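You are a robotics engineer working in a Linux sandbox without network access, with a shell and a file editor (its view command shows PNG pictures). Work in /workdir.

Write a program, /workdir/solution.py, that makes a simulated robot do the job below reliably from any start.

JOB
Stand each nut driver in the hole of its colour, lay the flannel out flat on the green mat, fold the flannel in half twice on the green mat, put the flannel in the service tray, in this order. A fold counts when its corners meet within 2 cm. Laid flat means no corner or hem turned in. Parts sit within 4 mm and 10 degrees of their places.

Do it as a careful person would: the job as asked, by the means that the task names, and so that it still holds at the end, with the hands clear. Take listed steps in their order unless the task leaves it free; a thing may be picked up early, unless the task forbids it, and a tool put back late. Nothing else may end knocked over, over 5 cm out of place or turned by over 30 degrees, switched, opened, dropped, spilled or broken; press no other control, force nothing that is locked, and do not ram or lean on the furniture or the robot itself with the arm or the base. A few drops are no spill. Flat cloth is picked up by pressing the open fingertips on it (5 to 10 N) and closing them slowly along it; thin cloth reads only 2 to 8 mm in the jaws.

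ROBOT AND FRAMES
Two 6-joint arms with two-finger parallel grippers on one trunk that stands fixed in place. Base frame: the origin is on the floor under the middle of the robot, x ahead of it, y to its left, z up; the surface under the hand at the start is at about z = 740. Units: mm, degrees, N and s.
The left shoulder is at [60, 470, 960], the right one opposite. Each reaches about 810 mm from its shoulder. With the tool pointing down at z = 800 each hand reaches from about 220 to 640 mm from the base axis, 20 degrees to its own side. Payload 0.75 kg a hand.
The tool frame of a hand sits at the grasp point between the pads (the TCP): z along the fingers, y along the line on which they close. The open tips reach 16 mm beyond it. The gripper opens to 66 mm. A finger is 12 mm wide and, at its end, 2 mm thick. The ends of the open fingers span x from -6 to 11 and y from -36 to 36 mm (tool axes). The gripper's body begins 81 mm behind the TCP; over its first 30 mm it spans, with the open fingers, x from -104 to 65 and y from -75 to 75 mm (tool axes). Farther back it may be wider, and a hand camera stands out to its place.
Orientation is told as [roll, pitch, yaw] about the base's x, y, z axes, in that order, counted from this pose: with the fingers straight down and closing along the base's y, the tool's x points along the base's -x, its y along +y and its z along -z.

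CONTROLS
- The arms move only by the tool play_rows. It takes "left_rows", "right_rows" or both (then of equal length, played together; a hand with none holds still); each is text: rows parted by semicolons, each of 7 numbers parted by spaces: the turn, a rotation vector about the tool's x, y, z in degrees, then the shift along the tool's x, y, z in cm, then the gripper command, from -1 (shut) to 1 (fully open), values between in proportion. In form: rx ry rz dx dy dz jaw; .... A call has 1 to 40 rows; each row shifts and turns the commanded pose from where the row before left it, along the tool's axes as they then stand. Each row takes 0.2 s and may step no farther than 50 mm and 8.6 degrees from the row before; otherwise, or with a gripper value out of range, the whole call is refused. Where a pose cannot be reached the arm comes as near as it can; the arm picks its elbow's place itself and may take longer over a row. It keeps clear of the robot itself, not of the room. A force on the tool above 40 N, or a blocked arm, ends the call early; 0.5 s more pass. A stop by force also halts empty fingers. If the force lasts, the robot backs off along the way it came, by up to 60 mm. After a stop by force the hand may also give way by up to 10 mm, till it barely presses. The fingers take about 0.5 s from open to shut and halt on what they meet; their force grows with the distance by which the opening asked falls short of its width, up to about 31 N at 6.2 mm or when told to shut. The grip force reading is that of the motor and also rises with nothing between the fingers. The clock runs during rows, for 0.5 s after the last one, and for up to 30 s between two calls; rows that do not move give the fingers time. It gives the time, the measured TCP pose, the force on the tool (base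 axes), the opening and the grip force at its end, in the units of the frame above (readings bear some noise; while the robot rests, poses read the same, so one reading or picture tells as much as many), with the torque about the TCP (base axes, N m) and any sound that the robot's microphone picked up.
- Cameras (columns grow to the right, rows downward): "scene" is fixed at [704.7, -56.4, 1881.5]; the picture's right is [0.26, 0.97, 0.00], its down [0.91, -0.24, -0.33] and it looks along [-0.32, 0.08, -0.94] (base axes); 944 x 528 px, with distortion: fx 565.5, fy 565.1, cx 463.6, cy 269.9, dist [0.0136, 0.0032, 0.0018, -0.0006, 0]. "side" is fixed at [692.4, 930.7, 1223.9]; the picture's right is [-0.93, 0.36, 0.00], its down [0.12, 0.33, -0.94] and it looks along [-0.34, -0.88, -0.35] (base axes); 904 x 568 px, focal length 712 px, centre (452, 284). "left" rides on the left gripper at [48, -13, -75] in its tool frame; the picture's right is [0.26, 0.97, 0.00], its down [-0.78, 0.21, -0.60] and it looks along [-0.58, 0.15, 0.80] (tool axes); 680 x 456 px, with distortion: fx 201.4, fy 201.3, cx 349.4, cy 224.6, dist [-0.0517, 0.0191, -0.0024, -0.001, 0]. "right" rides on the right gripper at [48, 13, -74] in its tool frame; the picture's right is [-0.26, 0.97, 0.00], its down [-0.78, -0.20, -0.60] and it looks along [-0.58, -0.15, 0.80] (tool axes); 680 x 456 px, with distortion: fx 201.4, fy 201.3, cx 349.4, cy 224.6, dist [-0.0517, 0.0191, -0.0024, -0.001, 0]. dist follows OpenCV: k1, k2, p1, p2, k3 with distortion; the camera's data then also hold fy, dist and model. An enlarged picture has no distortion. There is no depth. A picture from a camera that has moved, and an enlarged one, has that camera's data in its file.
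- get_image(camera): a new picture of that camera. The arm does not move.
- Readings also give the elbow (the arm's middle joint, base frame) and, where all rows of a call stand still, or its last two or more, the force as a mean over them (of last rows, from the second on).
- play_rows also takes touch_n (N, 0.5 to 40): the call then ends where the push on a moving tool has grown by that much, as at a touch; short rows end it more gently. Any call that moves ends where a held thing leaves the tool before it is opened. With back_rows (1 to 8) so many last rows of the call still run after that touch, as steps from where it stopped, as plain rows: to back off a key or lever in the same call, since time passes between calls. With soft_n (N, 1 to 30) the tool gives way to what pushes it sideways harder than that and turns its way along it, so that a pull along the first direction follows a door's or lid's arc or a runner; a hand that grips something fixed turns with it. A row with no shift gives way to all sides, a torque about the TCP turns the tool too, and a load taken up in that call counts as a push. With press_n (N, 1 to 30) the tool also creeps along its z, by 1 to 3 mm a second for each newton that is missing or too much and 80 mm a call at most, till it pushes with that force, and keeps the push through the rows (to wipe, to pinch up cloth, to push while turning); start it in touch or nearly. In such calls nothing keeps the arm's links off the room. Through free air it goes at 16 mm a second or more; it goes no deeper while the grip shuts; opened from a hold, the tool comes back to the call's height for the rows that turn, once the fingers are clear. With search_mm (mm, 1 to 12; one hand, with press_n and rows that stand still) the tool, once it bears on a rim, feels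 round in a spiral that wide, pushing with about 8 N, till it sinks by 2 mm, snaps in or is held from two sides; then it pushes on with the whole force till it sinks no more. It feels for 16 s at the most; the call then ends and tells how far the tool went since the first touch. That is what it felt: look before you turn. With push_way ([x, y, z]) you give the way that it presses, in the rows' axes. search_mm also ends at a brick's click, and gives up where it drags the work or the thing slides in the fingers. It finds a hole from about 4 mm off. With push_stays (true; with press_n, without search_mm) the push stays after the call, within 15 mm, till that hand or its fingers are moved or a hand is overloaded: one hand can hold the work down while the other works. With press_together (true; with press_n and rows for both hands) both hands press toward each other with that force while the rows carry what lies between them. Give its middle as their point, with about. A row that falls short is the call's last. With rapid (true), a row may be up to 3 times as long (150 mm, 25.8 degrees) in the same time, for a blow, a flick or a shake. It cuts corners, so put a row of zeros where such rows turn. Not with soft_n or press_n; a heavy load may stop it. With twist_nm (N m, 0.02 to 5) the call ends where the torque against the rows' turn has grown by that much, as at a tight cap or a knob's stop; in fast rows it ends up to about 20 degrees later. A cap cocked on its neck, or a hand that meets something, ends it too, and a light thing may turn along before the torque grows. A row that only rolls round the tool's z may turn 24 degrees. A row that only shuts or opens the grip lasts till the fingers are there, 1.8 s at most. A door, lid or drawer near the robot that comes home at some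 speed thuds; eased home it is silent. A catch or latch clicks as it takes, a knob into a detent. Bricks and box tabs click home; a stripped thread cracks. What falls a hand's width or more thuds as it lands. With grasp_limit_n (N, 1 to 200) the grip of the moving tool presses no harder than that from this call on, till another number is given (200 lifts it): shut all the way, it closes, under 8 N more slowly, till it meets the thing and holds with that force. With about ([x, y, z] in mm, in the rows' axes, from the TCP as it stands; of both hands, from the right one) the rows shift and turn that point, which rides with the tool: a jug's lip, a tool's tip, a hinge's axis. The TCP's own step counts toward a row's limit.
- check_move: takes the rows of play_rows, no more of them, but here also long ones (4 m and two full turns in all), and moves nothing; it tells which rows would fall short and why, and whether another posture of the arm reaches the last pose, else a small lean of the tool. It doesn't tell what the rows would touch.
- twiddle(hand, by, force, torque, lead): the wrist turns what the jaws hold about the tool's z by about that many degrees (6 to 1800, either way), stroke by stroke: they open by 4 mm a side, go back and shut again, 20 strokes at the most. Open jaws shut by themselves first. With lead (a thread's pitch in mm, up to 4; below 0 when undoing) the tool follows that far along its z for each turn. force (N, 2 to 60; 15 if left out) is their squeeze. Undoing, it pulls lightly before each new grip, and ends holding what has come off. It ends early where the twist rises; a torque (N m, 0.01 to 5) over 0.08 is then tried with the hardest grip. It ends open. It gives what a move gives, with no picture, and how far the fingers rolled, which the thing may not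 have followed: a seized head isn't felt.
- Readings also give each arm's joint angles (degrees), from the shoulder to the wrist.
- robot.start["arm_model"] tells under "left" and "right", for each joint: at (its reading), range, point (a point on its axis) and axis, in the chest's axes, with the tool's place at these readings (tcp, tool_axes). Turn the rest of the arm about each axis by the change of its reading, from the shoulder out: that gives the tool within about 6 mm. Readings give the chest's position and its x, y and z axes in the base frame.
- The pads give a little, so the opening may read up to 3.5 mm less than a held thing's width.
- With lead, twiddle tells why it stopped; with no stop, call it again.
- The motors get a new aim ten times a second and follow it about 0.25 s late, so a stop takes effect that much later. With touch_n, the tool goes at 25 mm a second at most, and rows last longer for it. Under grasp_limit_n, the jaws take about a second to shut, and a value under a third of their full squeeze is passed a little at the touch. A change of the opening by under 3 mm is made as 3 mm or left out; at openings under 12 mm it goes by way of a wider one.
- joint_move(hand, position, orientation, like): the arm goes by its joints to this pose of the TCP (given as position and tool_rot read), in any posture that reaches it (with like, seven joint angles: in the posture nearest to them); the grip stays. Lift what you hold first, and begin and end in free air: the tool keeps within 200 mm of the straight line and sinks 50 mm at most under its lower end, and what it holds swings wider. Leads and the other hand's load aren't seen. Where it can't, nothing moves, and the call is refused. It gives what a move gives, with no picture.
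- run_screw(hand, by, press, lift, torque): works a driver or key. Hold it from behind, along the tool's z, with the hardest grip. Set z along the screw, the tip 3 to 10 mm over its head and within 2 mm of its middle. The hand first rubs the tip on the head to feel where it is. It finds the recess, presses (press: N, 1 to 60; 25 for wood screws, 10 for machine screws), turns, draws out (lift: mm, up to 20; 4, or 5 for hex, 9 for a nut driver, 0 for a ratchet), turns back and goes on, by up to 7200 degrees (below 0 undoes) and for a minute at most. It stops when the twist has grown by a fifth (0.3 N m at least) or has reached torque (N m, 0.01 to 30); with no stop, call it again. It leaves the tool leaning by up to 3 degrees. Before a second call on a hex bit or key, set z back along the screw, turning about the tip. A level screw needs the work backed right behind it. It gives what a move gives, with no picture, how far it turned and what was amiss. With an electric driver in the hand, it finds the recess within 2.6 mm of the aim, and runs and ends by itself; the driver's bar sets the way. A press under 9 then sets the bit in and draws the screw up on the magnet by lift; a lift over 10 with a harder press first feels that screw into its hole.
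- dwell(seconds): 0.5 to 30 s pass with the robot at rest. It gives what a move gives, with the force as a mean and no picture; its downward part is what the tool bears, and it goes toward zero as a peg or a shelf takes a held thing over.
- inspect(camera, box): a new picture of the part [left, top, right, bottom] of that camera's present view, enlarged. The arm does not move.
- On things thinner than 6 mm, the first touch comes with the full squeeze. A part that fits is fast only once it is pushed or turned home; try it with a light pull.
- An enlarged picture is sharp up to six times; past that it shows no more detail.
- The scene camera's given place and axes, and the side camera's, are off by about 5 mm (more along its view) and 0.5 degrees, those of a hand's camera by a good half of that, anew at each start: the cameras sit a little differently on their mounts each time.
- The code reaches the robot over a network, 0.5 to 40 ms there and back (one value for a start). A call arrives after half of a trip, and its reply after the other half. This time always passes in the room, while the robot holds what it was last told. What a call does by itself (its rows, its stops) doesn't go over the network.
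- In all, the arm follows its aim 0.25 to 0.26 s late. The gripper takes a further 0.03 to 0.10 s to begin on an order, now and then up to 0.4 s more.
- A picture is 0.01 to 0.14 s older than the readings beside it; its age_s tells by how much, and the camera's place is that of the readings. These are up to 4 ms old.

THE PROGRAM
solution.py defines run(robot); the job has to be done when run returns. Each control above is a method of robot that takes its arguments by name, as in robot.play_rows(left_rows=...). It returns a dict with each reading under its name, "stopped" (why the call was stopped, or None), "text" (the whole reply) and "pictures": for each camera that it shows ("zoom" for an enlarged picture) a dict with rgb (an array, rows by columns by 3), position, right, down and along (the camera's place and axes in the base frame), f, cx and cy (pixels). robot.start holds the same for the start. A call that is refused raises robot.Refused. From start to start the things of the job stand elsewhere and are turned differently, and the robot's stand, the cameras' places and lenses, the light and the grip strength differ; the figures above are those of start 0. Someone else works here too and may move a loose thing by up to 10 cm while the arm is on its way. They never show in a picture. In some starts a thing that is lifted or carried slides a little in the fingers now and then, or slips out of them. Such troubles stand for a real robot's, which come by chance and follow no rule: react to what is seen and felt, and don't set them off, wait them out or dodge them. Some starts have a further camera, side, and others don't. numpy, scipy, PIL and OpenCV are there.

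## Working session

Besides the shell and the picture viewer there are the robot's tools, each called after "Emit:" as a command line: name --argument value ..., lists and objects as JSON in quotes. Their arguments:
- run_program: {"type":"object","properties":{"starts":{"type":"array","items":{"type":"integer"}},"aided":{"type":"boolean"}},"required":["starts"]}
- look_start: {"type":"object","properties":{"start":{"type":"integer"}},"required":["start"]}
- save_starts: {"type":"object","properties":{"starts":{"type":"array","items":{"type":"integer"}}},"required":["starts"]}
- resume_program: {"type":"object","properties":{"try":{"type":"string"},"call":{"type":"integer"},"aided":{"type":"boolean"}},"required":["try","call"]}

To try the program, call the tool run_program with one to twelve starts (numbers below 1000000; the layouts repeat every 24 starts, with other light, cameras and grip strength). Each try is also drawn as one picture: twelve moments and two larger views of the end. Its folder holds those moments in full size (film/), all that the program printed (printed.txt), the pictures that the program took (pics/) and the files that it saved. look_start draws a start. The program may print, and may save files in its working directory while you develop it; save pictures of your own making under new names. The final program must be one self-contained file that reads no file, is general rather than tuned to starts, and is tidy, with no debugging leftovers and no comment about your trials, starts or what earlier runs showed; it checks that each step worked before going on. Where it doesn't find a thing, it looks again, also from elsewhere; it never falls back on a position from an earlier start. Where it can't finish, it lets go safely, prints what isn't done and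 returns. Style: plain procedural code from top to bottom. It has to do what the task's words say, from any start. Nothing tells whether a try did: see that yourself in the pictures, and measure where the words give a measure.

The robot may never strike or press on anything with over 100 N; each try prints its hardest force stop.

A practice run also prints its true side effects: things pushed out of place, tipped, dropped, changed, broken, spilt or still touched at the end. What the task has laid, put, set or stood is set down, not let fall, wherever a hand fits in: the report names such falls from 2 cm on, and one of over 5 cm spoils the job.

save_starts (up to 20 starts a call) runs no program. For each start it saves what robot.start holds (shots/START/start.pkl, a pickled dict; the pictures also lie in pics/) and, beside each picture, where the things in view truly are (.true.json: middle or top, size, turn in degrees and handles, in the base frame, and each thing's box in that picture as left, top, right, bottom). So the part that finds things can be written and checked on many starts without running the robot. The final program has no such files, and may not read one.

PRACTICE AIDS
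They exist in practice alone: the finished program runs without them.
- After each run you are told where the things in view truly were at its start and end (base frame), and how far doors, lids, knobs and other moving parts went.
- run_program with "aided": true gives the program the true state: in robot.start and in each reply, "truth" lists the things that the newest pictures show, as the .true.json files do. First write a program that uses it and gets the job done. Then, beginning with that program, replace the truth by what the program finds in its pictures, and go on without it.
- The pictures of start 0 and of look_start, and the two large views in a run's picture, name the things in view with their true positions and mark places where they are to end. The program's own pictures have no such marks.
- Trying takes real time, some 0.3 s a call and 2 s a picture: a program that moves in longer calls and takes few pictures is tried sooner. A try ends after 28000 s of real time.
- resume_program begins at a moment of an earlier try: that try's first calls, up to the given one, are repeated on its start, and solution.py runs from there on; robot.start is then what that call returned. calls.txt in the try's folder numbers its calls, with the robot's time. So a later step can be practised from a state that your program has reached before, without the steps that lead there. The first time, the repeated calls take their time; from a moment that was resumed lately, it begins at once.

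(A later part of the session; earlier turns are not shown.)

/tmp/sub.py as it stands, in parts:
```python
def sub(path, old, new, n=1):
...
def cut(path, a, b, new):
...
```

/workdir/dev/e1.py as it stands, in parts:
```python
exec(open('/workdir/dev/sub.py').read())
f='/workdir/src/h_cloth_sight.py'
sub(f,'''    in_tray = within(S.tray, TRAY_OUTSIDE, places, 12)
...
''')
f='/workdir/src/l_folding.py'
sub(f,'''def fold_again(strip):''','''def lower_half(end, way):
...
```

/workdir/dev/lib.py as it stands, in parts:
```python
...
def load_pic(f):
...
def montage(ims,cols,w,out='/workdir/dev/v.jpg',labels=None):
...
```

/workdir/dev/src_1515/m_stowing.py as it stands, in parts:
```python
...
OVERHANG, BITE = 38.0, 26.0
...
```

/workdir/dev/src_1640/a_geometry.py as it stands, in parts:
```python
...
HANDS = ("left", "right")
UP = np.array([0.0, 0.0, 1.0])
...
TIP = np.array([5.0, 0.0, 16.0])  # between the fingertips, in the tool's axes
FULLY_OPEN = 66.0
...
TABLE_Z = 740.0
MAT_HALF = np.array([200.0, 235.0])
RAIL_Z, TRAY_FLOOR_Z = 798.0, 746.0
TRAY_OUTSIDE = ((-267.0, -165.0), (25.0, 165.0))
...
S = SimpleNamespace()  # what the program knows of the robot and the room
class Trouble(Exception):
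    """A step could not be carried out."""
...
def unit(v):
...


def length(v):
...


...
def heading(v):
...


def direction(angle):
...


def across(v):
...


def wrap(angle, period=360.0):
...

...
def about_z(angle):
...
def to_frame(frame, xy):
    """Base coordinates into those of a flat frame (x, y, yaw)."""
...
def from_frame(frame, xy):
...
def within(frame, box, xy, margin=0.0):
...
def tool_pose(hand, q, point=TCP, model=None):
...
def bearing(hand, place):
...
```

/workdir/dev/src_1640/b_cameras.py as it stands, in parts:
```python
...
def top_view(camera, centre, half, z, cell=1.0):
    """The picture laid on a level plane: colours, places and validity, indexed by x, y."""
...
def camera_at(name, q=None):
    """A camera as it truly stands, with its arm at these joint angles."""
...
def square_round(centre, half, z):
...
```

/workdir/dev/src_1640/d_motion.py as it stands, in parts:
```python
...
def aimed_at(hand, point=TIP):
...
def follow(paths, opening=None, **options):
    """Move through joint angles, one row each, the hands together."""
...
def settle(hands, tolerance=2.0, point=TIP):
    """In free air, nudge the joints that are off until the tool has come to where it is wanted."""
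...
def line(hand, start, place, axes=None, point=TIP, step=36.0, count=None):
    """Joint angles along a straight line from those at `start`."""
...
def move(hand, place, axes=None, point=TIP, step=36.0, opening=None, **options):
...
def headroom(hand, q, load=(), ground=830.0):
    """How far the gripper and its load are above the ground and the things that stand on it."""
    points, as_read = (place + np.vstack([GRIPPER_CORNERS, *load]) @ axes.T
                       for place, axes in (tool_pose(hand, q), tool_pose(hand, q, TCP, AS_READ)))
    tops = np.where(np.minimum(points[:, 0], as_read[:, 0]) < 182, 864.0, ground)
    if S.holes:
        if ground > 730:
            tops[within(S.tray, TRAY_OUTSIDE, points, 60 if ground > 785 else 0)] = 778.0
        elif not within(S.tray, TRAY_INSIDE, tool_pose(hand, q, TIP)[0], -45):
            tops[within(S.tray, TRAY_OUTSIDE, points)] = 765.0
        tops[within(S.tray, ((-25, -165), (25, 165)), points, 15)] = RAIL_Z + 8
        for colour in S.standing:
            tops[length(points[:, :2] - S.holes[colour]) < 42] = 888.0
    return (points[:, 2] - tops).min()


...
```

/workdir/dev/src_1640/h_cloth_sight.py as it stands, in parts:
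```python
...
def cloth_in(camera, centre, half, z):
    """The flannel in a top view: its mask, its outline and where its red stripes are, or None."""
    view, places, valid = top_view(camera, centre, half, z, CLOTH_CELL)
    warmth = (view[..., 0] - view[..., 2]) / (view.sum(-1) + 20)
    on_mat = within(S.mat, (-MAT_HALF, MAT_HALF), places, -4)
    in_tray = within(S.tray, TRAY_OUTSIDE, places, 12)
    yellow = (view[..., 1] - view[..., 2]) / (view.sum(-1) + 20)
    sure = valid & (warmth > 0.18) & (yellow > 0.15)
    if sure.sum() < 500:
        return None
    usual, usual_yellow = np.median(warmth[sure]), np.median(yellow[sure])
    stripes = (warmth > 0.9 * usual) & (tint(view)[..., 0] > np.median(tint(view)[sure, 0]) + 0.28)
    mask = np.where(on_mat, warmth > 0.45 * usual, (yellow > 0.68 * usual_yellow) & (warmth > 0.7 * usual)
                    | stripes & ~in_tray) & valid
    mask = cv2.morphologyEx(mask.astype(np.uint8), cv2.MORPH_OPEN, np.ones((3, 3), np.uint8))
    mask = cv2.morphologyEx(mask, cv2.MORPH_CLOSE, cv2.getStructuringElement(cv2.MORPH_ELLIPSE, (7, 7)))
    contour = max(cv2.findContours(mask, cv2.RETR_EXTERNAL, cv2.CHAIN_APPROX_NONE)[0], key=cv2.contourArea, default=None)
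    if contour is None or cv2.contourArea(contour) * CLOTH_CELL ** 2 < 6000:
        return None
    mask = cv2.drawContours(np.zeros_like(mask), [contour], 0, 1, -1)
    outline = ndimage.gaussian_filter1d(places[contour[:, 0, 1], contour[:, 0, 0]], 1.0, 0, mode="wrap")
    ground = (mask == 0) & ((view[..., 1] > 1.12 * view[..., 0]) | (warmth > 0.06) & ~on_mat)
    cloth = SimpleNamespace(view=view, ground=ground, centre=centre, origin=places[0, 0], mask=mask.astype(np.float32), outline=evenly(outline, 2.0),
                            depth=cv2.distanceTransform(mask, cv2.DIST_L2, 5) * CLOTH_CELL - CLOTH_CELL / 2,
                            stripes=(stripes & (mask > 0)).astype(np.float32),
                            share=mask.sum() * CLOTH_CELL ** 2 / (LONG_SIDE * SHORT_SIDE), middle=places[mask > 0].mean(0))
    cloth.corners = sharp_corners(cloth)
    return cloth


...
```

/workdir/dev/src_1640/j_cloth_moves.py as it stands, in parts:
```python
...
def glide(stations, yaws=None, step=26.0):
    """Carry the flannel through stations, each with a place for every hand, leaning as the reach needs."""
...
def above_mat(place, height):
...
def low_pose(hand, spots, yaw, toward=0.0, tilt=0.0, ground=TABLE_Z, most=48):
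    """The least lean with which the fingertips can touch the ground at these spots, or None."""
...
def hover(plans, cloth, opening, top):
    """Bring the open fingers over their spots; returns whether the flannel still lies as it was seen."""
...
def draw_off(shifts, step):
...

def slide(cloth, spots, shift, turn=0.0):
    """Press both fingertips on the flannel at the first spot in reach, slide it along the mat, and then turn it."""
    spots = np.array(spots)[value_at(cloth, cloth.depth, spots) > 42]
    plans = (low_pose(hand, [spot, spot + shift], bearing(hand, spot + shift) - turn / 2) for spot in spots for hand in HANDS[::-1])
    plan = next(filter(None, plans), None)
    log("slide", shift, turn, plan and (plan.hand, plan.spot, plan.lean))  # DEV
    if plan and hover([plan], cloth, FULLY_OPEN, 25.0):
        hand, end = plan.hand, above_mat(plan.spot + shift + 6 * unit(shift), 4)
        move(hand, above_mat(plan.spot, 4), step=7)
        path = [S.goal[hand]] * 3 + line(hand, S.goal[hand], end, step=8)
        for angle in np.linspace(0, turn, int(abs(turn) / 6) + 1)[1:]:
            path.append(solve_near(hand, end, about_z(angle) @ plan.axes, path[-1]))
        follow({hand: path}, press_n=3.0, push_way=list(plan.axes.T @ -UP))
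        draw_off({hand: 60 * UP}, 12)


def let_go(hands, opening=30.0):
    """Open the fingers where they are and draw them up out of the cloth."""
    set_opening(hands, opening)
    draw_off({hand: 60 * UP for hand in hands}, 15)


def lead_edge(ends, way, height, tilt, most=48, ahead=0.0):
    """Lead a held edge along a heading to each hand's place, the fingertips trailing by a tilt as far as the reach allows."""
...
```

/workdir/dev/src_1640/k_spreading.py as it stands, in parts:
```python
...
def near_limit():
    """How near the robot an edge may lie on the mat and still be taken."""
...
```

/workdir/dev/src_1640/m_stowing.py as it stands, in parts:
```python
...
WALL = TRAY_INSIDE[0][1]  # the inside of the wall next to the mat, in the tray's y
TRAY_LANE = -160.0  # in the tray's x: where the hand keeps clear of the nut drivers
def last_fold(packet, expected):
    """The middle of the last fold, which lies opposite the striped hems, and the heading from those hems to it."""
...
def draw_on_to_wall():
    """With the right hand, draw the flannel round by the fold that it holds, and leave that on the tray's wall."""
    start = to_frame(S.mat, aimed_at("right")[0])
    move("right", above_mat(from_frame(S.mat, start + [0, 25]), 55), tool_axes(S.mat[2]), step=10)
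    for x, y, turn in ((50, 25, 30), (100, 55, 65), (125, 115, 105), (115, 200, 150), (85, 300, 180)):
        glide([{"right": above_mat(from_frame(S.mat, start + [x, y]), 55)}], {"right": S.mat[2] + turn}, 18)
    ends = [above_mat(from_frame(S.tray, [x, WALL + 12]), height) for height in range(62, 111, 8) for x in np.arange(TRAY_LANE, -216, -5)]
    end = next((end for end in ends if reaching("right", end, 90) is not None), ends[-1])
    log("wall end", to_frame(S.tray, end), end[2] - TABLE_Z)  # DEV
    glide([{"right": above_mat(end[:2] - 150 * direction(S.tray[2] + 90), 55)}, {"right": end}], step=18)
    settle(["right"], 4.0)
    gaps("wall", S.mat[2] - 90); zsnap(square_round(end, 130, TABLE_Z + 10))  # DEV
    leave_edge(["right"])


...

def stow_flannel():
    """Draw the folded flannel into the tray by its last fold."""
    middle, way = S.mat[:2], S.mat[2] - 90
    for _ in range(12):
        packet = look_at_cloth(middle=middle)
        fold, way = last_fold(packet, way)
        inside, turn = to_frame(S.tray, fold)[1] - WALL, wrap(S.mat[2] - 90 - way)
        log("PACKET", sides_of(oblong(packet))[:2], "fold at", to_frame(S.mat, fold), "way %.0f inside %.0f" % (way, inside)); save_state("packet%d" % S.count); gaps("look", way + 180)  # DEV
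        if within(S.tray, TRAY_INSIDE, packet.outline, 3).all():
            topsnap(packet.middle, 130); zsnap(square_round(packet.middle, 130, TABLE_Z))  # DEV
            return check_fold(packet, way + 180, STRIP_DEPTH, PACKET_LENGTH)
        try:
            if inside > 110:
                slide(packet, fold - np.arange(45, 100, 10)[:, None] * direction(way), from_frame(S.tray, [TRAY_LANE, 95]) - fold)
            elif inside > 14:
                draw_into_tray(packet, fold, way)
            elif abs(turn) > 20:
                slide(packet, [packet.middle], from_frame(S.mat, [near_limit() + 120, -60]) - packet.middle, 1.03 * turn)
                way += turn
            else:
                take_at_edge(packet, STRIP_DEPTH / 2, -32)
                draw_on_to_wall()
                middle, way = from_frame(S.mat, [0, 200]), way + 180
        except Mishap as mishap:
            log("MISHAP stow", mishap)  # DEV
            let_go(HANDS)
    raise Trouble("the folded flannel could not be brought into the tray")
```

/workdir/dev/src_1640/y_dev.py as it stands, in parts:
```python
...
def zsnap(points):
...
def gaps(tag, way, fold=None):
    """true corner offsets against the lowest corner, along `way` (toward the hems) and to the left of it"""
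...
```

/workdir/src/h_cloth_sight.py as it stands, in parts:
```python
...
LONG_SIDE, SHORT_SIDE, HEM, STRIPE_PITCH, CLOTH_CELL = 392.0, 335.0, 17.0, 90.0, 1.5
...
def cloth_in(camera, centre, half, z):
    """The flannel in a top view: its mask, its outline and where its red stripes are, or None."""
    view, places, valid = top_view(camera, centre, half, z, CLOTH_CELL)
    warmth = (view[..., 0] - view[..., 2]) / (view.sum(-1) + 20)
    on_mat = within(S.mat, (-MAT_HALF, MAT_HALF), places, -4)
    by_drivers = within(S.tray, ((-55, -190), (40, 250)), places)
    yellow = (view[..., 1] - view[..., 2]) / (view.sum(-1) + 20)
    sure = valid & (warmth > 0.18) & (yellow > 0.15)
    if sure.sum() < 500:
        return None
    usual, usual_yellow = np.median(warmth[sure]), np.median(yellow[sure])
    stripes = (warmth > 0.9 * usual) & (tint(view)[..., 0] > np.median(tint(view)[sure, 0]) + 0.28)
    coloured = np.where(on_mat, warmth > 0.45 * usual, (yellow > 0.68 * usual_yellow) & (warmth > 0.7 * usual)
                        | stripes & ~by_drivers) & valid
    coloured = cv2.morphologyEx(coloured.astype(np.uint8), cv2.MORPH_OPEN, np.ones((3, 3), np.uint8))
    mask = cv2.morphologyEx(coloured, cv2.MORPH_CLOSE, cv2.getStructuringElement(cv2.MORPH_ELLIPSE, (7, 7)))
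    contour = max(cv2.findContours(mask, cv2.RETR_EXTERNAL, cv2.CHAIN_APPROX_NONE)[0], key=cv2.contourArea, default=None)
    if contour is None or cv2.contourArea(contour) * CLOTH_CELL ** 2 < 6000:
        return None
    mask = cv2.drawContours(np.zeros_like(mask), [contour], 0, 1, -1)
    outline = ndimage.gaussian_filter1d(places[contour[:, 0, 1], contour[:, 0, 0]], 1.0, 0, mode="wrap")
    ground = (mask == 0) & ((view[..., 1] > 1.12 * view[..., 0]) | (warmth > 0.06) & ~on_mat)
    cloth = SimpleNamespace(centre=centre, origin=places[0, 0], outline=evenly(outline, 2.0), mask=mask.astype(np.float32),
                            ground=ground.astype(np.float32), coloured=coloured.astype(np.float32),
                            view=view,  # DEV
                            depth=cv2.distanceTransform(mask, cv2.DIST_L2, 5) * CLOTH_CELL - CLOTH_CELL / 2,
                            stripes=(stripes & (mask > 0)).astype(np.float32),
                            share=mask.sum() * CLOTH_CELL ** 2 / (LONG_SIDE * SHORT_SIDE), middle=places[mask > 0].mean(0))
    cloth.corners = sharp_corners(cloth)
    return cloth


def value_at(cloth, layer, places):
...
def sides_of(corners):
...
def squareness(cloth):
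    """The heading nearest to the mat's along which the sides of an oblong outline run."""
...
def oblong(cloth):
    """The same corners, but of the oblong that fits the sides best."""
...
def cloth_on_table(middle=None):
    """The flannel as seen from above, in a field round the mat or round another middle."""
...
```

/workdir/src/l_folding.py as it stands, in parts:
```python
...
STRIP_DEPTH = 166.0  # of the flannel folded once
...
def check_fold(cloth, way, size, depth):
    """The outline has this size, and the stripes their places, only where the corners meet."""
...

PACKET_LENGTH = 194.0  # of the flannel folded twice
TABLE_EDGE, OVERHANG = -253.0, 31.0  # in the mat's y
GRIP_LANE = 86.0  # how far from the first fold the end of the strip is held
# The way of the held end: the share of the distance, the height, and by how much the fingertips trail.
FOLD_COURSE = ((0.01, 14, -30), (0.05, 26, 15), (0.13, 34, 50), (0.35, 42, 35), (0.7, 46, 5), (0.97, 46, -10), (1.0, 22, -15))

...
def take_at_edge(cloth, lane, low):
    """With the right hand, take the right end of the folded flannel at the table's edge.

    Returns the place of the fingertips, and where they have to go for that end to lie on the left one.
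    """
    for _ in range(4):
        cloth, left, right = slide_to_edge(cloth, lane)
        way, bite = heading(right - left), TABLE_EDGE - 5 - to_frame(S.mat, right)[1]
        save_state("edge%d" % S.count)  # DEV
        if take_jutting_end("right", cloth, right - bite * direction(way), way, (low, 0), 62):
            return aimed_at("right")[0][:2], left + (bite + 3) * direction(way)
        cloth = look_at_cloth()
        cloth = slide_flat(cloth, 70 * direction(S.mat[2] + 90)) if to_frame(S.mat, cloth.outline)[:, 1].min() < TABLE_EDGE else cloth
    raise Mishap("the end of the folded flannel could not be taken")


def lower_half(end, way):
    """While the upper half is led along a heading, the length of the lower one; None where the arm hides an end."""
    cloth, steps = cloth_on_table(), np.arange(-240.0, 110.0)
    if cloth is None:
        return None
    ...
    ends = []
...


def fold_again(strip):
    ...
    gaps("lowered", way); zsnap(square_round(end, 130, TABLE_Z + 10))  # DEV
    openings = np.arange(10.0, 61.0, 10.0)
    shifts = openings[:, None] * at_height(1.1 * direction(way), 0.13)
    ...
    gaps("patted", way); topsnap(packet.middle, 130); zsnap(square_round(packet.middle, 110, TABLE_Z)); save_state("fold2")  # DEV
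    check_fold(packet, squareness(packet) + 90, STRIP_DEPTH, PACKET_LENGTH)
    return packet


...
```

View /workdir/dev/v.jpg

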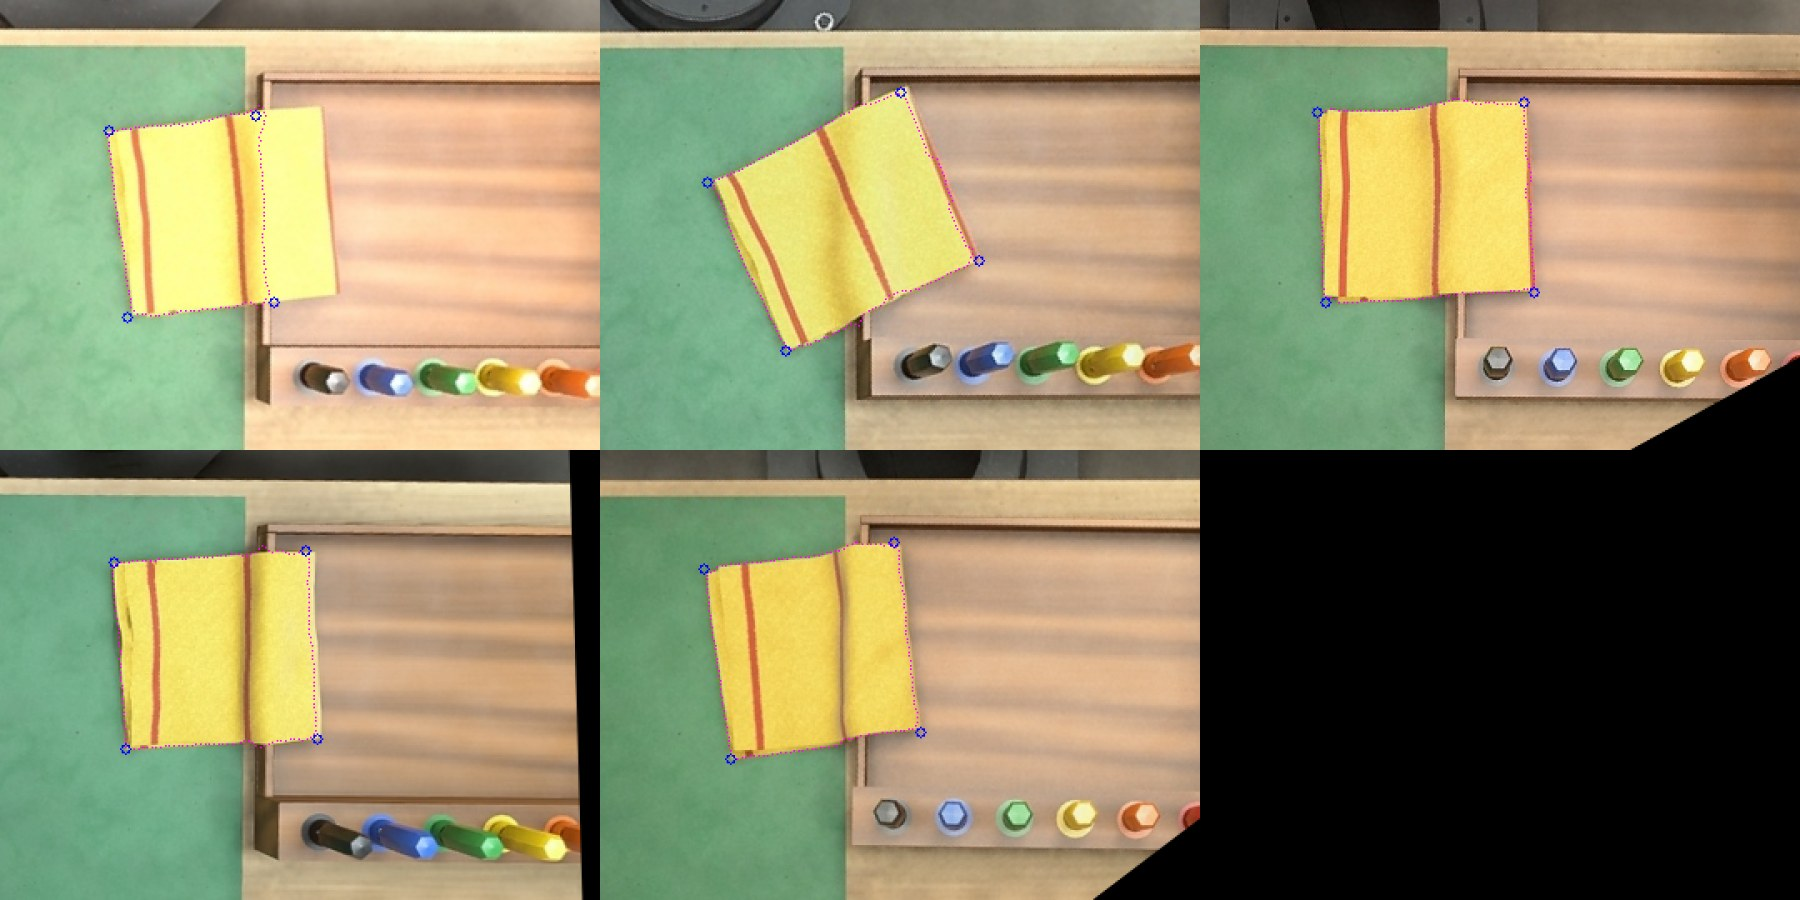

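```bash
cd /workdir && cat > dev/t76.py <<'E'
exec(open('/workdir/dev/lib.py').read())
log=lambda *a:None
np.set_printoptions(precision=2)
for d in sorted(glob.glob('/workdir/runs/105_start*/')+glob.glob('/workdir/runs/104_start*/')):
    fs=sorted(glob.glob(d+'c*_scenez.pkl'))
    if not os.path.exists(d+'after1.pkl'): continue
    L=open(d+'log.txt',errors='ignore').read().split('\n')
    i=[k for k,l in enumerate(L) if l.startswith('wall end')] or [k for k,l in enumerate(L) if l.startswith('STATE after1')]
    names=[l.split()[1] for l in L[i[0]:] if l.startswith('   pic') and 'scenez' in l]
    if not names: continue
    p=load_pic(d+names[0]+'.pkl'); mid=from_frame(S.mat,[0,200])
    view,places,valid=top_view(p.camera,mid,MAT_HALF+130,743,1.5)
    s=view.sum(-1)+20; w=(view[...,0]-view[...,2])/s; y=(view[...,1]-view[...,2])/s
    sure=valid&(w>.18)&(y>.15); uw,uy=np.median(w[sure]),np.median(y[sure])
    tray=within(S.tray,((-265,-163),(-55,160)),places)&valid
    hue=y/np.maximum(w,.02); uh=uy/uw
    cl=tray&(hue>.75*uh)&(w>.4*uw); tr=tray&~ndimage.binary_dilation(cl,iterations=3)
    cl=ndimage.binary_erosion(cl,iterations=2)
    f=lambda m,ps:(np.percentile(w[m]/uw,ps),np.percentile(y[m]/uy,ps),np.percentile(hue[m]/uh,ps)) if m.sum()>20 else ''
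    tb=valid&within(S.tray,((-290,-160),(-275,160)),places)
    print(d[-13:-1],'%.2f %.2f'%(uw,uh),'tray',*f(tr,[50,99.5]),'cloth',*f(cl,[1,50]),'table',*f(tb,[50,99]))
E
python3 dev/t76.py
```

```text
105_start101 0.23 0.82 tray [0.61 1.28] [0.32 0.66] [0.51 0.71] cloth [0.55 0.63] [0.63 0.77] [1.14 1.22] table [0.5  0.61] [0.37 0.4 ] [0.73 0.92]
105_start103 0.20 0.91 tray [0.62 1.87] [0.32 0.92] [0.51 0.58] cloth [0.71 0.88] [0.74 0.93] [0.98 1.06] table [0.48 0.6 ] [0.36 0.41] [0.75 0.84]
105_start106 0.26 0.77 tray [0.49 1.28] [0.27 0.79] [0.54 0.7 ] cloth table [0.45 0.48] [0.33 0.36] [0.74 0.8 ]
105_start107 0.28 0.78 tray [0.45 1.18] [0.28 0.69] [0.62 0.66] cloth table [0.41 0.46] [0.34 0.38] [0.83 0.88]
105_start108 0.24 0.79 tray [0.47 1.6 ] [0.3  0.88] [0.61 0.74] cloth table [0.47 0.55] [0.39 0.43] [0.85 0.95]
105_start109 0.24 0.81 tray [0.56 1.63] [0.29 0.84] [0.52 0.57] cloth [0.86 0.95] [0.89 0.98] [0.98 1.03] table [0.56 0.64] [0.38 0.44] [0.69 0.73]
105_start110 0.31 0.71 tray [0.55 1.22] [0.33 0.74] [0.6  0.65] cloth table [0.53 0.65] [0.4  0.46] [0.75 0.82]
105_start111 0.30 0.70 tray [0.57 1.06] [0.34 0.66] [0.61 0.67] cloth table [0.49 0.54] [0.38 0.42] [0.77 0.83]
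105_start114 0.23 0.89 tray [0.61 1.05] [0.33 0.59] [0.55 0.59] cloth [0.63 0.9 ] [0.62 0.92] [0.95 1.02] table [0.4  0.44] [0.31 0.35] [0.77 0.83]
105_start116 0.26 0.81 tray [0.48 1.4 ] [0.28 0.79] [0.58 0.64] cloth [0.8  0.96] [0.77 0.98] [0.93 1.02] table [0.5  0.55] [0.38 0.42] [0.77 0.81]
```

```bash
cd /workdir && cat > dev/e2.py <<'E'
exec(open('/workdir/dev/sub.py').read())
f='/workdir/src/h_cloth_sight.py'
sub(f,'''    by_drivers = within(S.tray, ((-55, -190), (40, 250)), places)
''','''    in_tray = within(S.tray, TRAY_OUTSIDE, places, 12)
''')
cut(f,'    coloured = np.where(on_mat','    contour = max(','''    coloured = np.where(in_tray, (yellow > usual_yellow * np.maximum(0.52, 0.84 * warmth / usual)) & (warmth > 0.42 * usual),
                        (yellow > 0.68 * usual_yellow) & (warmth > 0.7 * usual) | stripes)
    coloured = np.where(on_mat, warmth > 0.45 * usual, coloured) & valid
    coloured = cv2.morphologyEx(coloured.astype(np.uint8), cv2.MORPH_OPEN, np.ones((3, 3), np.uint8))
    mask = coloured | in_tray & cv2.morphologyEx(coloured, cv2.MORPH_CLOSE, np.ones((1, 13), np.uint8))
    mask = cv2.morphologyEx(mask, cv2.MORPH_CLOSE, cv2.getStructuringElement(cv2.MORPH_ELLIPSE, (7, 7)))
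''')
sub(f,"stripes=(stripes & (mask > 0)).astype(np.float32),","stripes=(stripes & (mask | coloured & on_mat)).astype(np.float32),")

f='/workdir/src/l_folding.py'
sub(f,'''PACKET_LENGTH = 194.0  # of the flannel folded twice
''','''PACKET_LENGTH = 196.0  # of the flannel folded twice
''')
sub(f,'''GRIP_LANE = 86.0  # how far from the first fold the end of the strip is held
''','''GRIP_LANE, BITE = 86.0, 46.0  # how far from the first fold the end of the strip is held, and how far from its hem
''')
sub(f,"(0.7, 46, 5), (0.97, 46, -10), (1.0, 22, -15))","(0.7, 46, 5), (0.88, 46, -5))")
sub(f,'''    Returns the place of the fingertips, and where they have to go for that end to lie on the left one.
''','''    Returns the left end of the lane in which it is held.
''')
sub(f,'''            return aimed_at("right")[0][:2], left + (bite + 3) * direction(way)
''','''            return left
''')
cut(f,'def lower_half(','    openings = np.arange(10.0, 61.0, 10.0)','''def fold_marks(tip, way):
    """How far ahead of the fingertips lie the fold, the upper half's second stripe and the lower half's hem; nan if hidden."""
    cloth, steps, ahead = cloth_on_table(), np.arange(-240.0, 150.0), direction(way)
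    if cloth is None:
        return np.full(3, np.nan)
    lanes = tip + np.arange(-70, 71, 3)[:, None, None] * across(ahead) + steps[:, None] * ahead
    seen, bare, red = (value_at(cloth, layer, lanes) > 0.5 for layer in (cloth.coloured, cloth.ground, cloth.stripes))
    marks = []
    for sign in (1, -1):
        first = np.argmax(seen[:, ::sign], 1)
        clear = [i > 8 and row[i - 8:i - 3].all() for row, i in zip(bare[:, ::sign], first)]
        marks.append(np.median(steps[::sign][first[clear]]) if sum(clear) > 3 else np.nan)
    eye = camera_at("scene")["position"]
    stripe = steps[np.nonzero(red)[1]] + 14 * (eye[:2] - tip) @ ahead / (eye[2] - TABLE_Z)
    stripe = stripe[(stripe > -88) & (stripe < -32)]
    log("MARKS", np.array([marks[0], np.median(stripe) if len(stripe) else np.nan, marks[1]]), len(stripe))  # DEV
    return np.array([marks[0], np.median(stripe) if len(stripe) > 24 else np.nan, marks[1]])


def turn_over(left):
    """Lead the held end over the strip till its stripes show that the hems will meet, and lower it.

    Returns the heading of that move, and the length of the lower half.
    """
    start = aimed_at("right")[0][:2]
    way, run = heading(left - start), length(left - start) - BITE
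    for share, height, tilt in FOLD_COURSE:
        tip = start + share * run * direction(way)
        lead_edge({"right": tip}, way, height, tilt, 0, 66.0 * share)
    marks = np.array([np.nan, BITE - HEM - STRIPE_PITCH + 2, length(left - tip)])
    for _ in range(3):
        seen = fold_marks(tip, way)
        marks = np.where(np.isnan(seen), marks, seen)
        lack = marks[2] - marks[1] - HEM - STRIPE_PITCH - 7
        log("LACK %.1f" % lack)  # DEV
        if lack < 4 or length(tip - start) + lack > run + 30:
            break
        tip, marks[2] = tip + lack * direction(way), marks[2] - lack
        lead_edge({"right": tip}, way, 46, -10, 0, 66.0)
    tip = tip + np.clip(lack + 9, 0, 12) * direction(way)
    lead_edge({"right": tip}, way, 22, -15, 0, 66.0)
    settle(["right"], 2.0)
    fold, _, hem = fold_marks(tip, way)
    gaps("lowered", way); zsnap(square_round(tip, 130, TABLE_Z + 10))  # DEV
    return way, np.nan_to_num(hem - fold, nan=PACKET_LENGTH)


def fold_again(strip):
    """Turn the right end of the strip over and lay it on the left one."""
    way, lower_half = turn_over(take_at_edge(strip, GRIP_LANE, -42))
''')
sub(f,'''    check_fold(packet, squareness(packet) + 90, STRIP_DEPTH, PACKET_LENGTH)
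    return packet
''','''    log("LOWER HALF", lower_half)  # DEV
    check_fold(packet, squareness(packet) + 90, STRIP_DEPTH, lower_half + 4)
''')

f='/workdir/src/j_cloth_moves.py'
cut(f,'def slide(cloth','def let_go(','''def press_along(plan, cloth, shift, turn, height=4.0):
    """Press both fingertips on the flannel as planned, and slide and turn it."""
    if hover([plan], cloth, FULLY_OPEN, 20.0 + height):
        hand = plan.hand
        move(hand, above_mat(plan.spot, height), step=7)
        path = line(hand, S.goal[hand], above_mat(plan.spot + shift + 6 * unit(shift), height), about_z(turn) @ plan.axes, step=8)
        follow({hand: [S.goal[hand]] * 3 + path}, press_n=3.0, push_way=list(plan.axes.T @ -UP))
        draw_off({hand: 60 * UP}, 12)


def slide(cloth, spots, shift, turn=0.0):
    """Slide the flannel along the mat and turn it, by the first of these spots that is in reach."""
    spots = [spot for spot in spots if value_at(cloth, cloth.depth, spot) > 42]
    plans = (low_pose(hand, [spot, spot + shift], bearing(hand, spot + shift) - turn / 2) for spot in spots for hand in HANDS[::-1])
    plan = next(filter(None, plans), None)
    log("slide", shift, turn, plan and (plan.hand, plan.spot, plan.lean))  # DEV
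    if plan:
        press_along(plan, cloth, shift, turn)


''')

f='/workdir/src/d_motion.py'
sub(f,"tool_pose(hand, q, TIP)[0], -45):","tool_pose(hand, q, TIP)[0], -20):")

f='/workdir/src/m_stowing.py'
sub(f,'''    ends = [above_mat(from_frame(S.tray, [x, WALL + 12]), height) for height in range(62, 111, 8) for x in np.arange(TRAY_LANE, -216, -5)]
''','''    ends = np.linspace([TRAY_LANE + 5, WALL + 50, 50], [TRAY_LANE - 15, WALL - 25, 84], 26)
    ends = [above_mat(from_frame(S.tray, end[:2]), end[2]) for end in ends]
''')
sub(f,'''    glide([{"right": above_mat(end[:2] - 150 * direction(S.tray[2] + 90), 55)}, {"right": end}], step=18)
''','''    lane = to_frame(S.tray, end)[0]
    glide([{"right": above_mat(from_frame(S.tray, [lane, WALL - back]), 58)} for back in (140, 40)] + [{"right": end}], step=18)
''')
sub(f,'''def stow_flannel():''','''def slide_into_tray(packet, fold, way):
    """With the left hand, press on the fold that lies on the tray's floor, and slide the rest of the flannel in."""
    spot, end = fold - 24 * direction(way), from_frame(S.tray, [TRAY_LANE + 10, WALL + 232])
    plan = low_pose("left", [spot, end], way + 180, ground=TRAY_FLOOR_Z)
    log("slide in", to_frame(S.tray, spot), plan and plan.lean)  # DEV
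    if plan is None:
        raise Trouble("the flannel on the tray's wall is out of reach")
    press_along(plan, packet, end - spot, wrap(S.tray[2] + 90 - way), 14.0)


def stow_flannel():''')
sub(f,'''            if inside > 110:
                slide(packet, fold - np.arange(45, 100, 10)[:, None] * direction(way), from_frame(S.tray, [TRAY_LANE, 95]) - fold)
''','''            if inside > 46:
                slide_into_tray(packet, fold, way)
''')
sub(f,'''                slide(packet, [packet.middle], from_frame(S.mat, [near_limit() + 120, -60]) - packet.middle, 1.03 * turn)
''','''                turn = np.clip(turn, -120, 120)
                slide(packet, [packet.middle], from_frame(S.mat, [near_limit() + 120, -60]) - packet.middle, turn)
''')
E
python3 dev/e2.py; grep -n "def unit" -A4 src/a_geometry.py; grep -n "def sample" -A8 src/b_cameras.py; python3 - <<'E'
exec(open('/workdir/dev/lib.py').read())
log=lambda *a:None
ims=[]
for s in (101,103,109,114,116):
    d='/workdir/runs/105_start%d/'%s; L=open(d+'log.txt',errors='ignore').read().split('\n')
    i=[k for k,l in enumerate(L) if l.startswith('wall end')][0]
    names=[l.split()[1] for l in L[i:] if l.startswith('   pic') and 'scenez' in l]
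    for n in (names[0],names[-1]) if s==109 else names[:1]:
        p=load_pic(d+n+'.pkl'); mid=from_frame(S.mat,[0,200])
        cl=cloth_in(p.camera,mid,MAT_HALF+130,TABLE_Z+3); fold,way=last_fold(cl,90)
        print(s,sides_of(oblong(cl)),to_frame(S.tray,fold),way,value_at(cl,cl.depth,cl.middle))
        im=cl.view.copy(); cell=lambda p: tuple(int(round(v)) for v in ((np.asarray(p)[:2]-cl.origin)/CLOTH_CELL)[::-1])
        for q in cl.outline[::2]: cv2.circle(im,cell(q),0,(255,0,255),-1)
        for q in oblong(cl): cv2.circle(im,cell(q),3,(0,0,255),1)
        ims.append(im[60:330,120:480])
montage(ims,3,500)
E
cat dev/t61.py
```

```text
46:def unit(v):
47-    v = np.asarray(v, float)
48-    return v / (np.linalg.norm(v, axis=-1, keepdims=True) + 1e-12)
49-
50-
37:def sample(image, pixels):
38-    grid = np.clip(np.asarray(pixels, np.float32), -9, 9999)
39-    values = cv2.remap(image, grid.reshape(len(grid), -1, 2), None, cv2.INTER_LINEAR)
40-    return values.reshape(grid.shape[:-1] + image.shape[2:])
41-
42-
43-def top_view(camera, centre, half, z, cell=1.0):
44-    """The picture laid on a level plane: colours, places and validity, indexed by x, y."""
45-    half = np.broadcast_to(half, 2)
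exec(open('/workdir/dev/mock.py').read())
real_slide = slide
def slide(cloth, spots, shift, turn=0.0):
    before = MOCK.rows; real_slide(cloth, spots, shift, turn)
    if MOCK.rows == before: print("   !! no slide", sys._getframe(1).f_code.co_name, shift)
    else: MOCK.cloth = MOCK.cloth + shift @ about_z(S.mat[2])[:2, :2]
real_lead = lead_edge
def lead_edge(ends, way, height, tilt, *a):
    real_lead(ends, way, height, tilt, *a)
    for h, e in ends.items():
        miss = length(aimed_at(h)[0] - above_mat(e, height))
        if miss > 2: print("   !! lead short", h, sys._getframe(1).f_code.co_name, height, "%.0f" % miss)
    if sys._getframe(1).f_code.co_name == "draw_near" and height > 100:
        w = sys._getframe(1).f_locals; MOCK.cloth = rect(w["wanted"] + 3 - 166, w["side"] + w["inset"], 166, 392); print("   wanted %.0f side %.0f inset %.0f" % (w["wanted"], w["side"], w["inset"]))
    if sys._getframe(1).f_code.co_name == "fold_again" and height == 22:
        MOCK.cloth = rect(*MOCK.cloth[0], 166, 194)
real_come = come_over
def come_over(spots, *a):
    p = real_come(spots, *a); print("   over", len(spots), p and (p.hand[0], p.lean), end=""); return p
for lay in map(int, sys.argv[1:]):
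    print("layout", lay); mock_state(LAYOUTS[lay]); MOCK.verbose = len(sys.argv) == 2; S.misses = dict(left=0, right=0)
    MOCK.cloth = rect(near_limit() + 5, home_side(), 335, 392)
    try:
        inset = take_near_edge(look_at_cloth())
        packet = fold_again(fold_once(inset))
        take_at_edge(packet, 83, -32); draw_on_to_wall()
        e = to_frame(S.tray, aimed_at("right")[0]); print("   wall", e, aimed_at("right")[0][2] - 740)
        f = from_frame(S.tray, [e[0], WALL + 42]); m = to_frame(S.mat, f); MOCK.cloth = rect(m[0] - 83, m[1], 166, 190); MOCK.stripes = [17, 107]
        draw_into_tray(look_at_cloth(middle=from_frame(S.mat, [0, 200])), f, S.mat[2] + 90)
    except Trouble as e: print("TROUBLE", e)
    print("   rows s", MOCK.rows / 5)Traceback (most recent call last):
  File "/workdir/dev/e2.py", line 6, in <module>
    cut(f,'    coloured = np.where(on_mat','    contour = max(','''    coloured = np.where(in_tray, (yellow > usual_yellow * np.maximum(0.52, 0.84 * warmth / usual)) & (warmth > 0.42 * usual),
    ~~~^^^^^^^^^^^^^^^^^^^^^^^^^^^^^^^^^^^^^^^^^^^^^^^^^^^^^^^^^^^^^^^^^^^^^^^^^^^^^^^^^^^^^^^^^^^^^^^^^^^^^^^^^^^^^^^^^^^^^^^^^^^^^^^^^^^^^^^^^^^^^^^^^^^^^^^^^^^^^^^^^^^^^^^^^^^^^^^^^^^^^^^^^
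                            (yellow > 0.68 * usual_yellow) & (warmth > 0.7 * usual) | stripes)
                            ^^^^^^^^^^^^^^^^^^^^^^^^^^^^^^^^^^^^^^^^^^^^^^^^^^^^^^^^^^^^^^^^^^
    ...<3 lines>...
        mask = cv2.morphologyEx(mask, cv2.MORPH_CLOSE, cv2.getStructuringElement(cv2.MORPH_ELLIPSE, (7, 7)))
        ^^^^^^^^^^^^^^^^^^^^^^^^^^^^^^^^^^^^^^^^^^^^^^^^^^^^^^^^^^^^^^^^^^^^^^^^^^^^^^^^^^^^^^^^^^^^^^^^^^^^
    ''')
    ^^^^
  File "<string>", line 9, in cut
FileNotFoundError: [Errno 2] No such file or directory: '/workdir/src//workdir/src/h_cloth_sight.py.py'
Traceback (most recent call last):
  File "<stdin>", line 10, in <module>
  File "/workdir/src/h_cloth_sight.py", line 20, in cloth_in
    | stripes & ~by_drivers) & valid
                 ^^^^^^^^^^
NameError: name 'by_drivers' is not defined. Did you mean: 'lay_driver'?
```

View /workdir/dev/v.jpg

```text
The path /workdir/dev/v.jpg does not exist. Please provide a valid path.
```

```bash
cd /workdir && cat dev/sub.py; python3 - <<'E'
import re
t=open('/workdir/dev/e2.py').read()
t=re.sub(r"f='/workdir/src/(\w+)\.py'",r"f='\1'",t)
t=t.replace("""sub(f,'''    by_drivers = within(S.tray, ((-55, -190), (40, 250)), places)
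''','''    in_tray = within(S.tray, TRAY_OUTSIDE, places, 12)
''')
""","")
open('/workdir/dev/e2.py','w').write(t)
E
python3 dev/e2.py; cat > dev/t77.py <<'E'
exec(open('/workdir/dev/lib.py').read())
log=lambda *a:None
ims=[]
for s in (101,103,109,114,116):
    d='/workdir/runs/105_start%d/'%s; L=open(d+'log.txt',errors='ignore').read().split('\n')
    i=[k for k,l in enumerate(L) if l.startswith('wall end')][0]
    names=[l.split()[1] for l in L[i:] if l.startswith('   pic') and 'scenez' in l]
    for n in (names[0],names[-1]) if s==109 else names[:1]:
        p=load_pic(d+n+'.pkl'); mid=from_frame(S.mat,[0,200])
        cl=cloth_in(p.camera,mid,MAT_HALF+130,TABLE_Z+3); fold,way=last_fold(cl,90)
        print(s,sides_of(oblong(cl)),to_frame(S.tray,fold),way,value_at(cl,cl.depth,cl.middle))
        im=cl.view.copy(); cell=lambda p: tuple(int(round(v)) for v in ((np.asarray(p)[:2]-cl.origin)/CLOTH_CELL)[::-1])
        for q in cl.outline[::2]: cv2.circle(im,cell(q),0,(255,0,255),-1)
        for q in oblong(cl): cv2.circle(im,cell(q),3,(0,0,255),1)
        ims.append(im[60:330,120:480])
montage(ims,3,500)
E
python3 dev/t77.py
```

```text
def sub(path, old, new, n=1):
    path = "/workdir/src/" + path + ".py" if "/" not in path else path
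    s = open(path).read()
    assert s.count(old) >= 1, (path, old)
    assert n is None or s.count(old) == n, (path, old, s.count(old))
    open(path, "w").write(s.replace(old, new))
def cut(path, a, b, new):
    path = "/workdir/src/" + path + ".py"
    s = open(path).read(); i = s.index(a); j = s.index(b, i) if b else len(s)
    open(path, "w").write(s[:i] + new + s[j:])
101 [188.1 169.8 188.1 169.8] [-153.7 -102.7] 96.42091912788372 84.39659
103 [188.6 166.8 188.6 166.8] [-174.1  -92.2] 114.62488520955847 80.71214
109 [184.4 172.6 184.4 172.6] [-157.3 -103. ] 92.1866456252128 85.22464
109 [199.5 167.7 199.5 167.7] [-161.1   81.2] 89.66940138807256 83.765625
114 [174.9 169.  174.9 169. ] [-160.2 -113.8] 93.3142944642407 84.31988
116 [173.3 173.  173.3 173. ] [-164.6 -118.5] 97.72478886668623 83.699936
```

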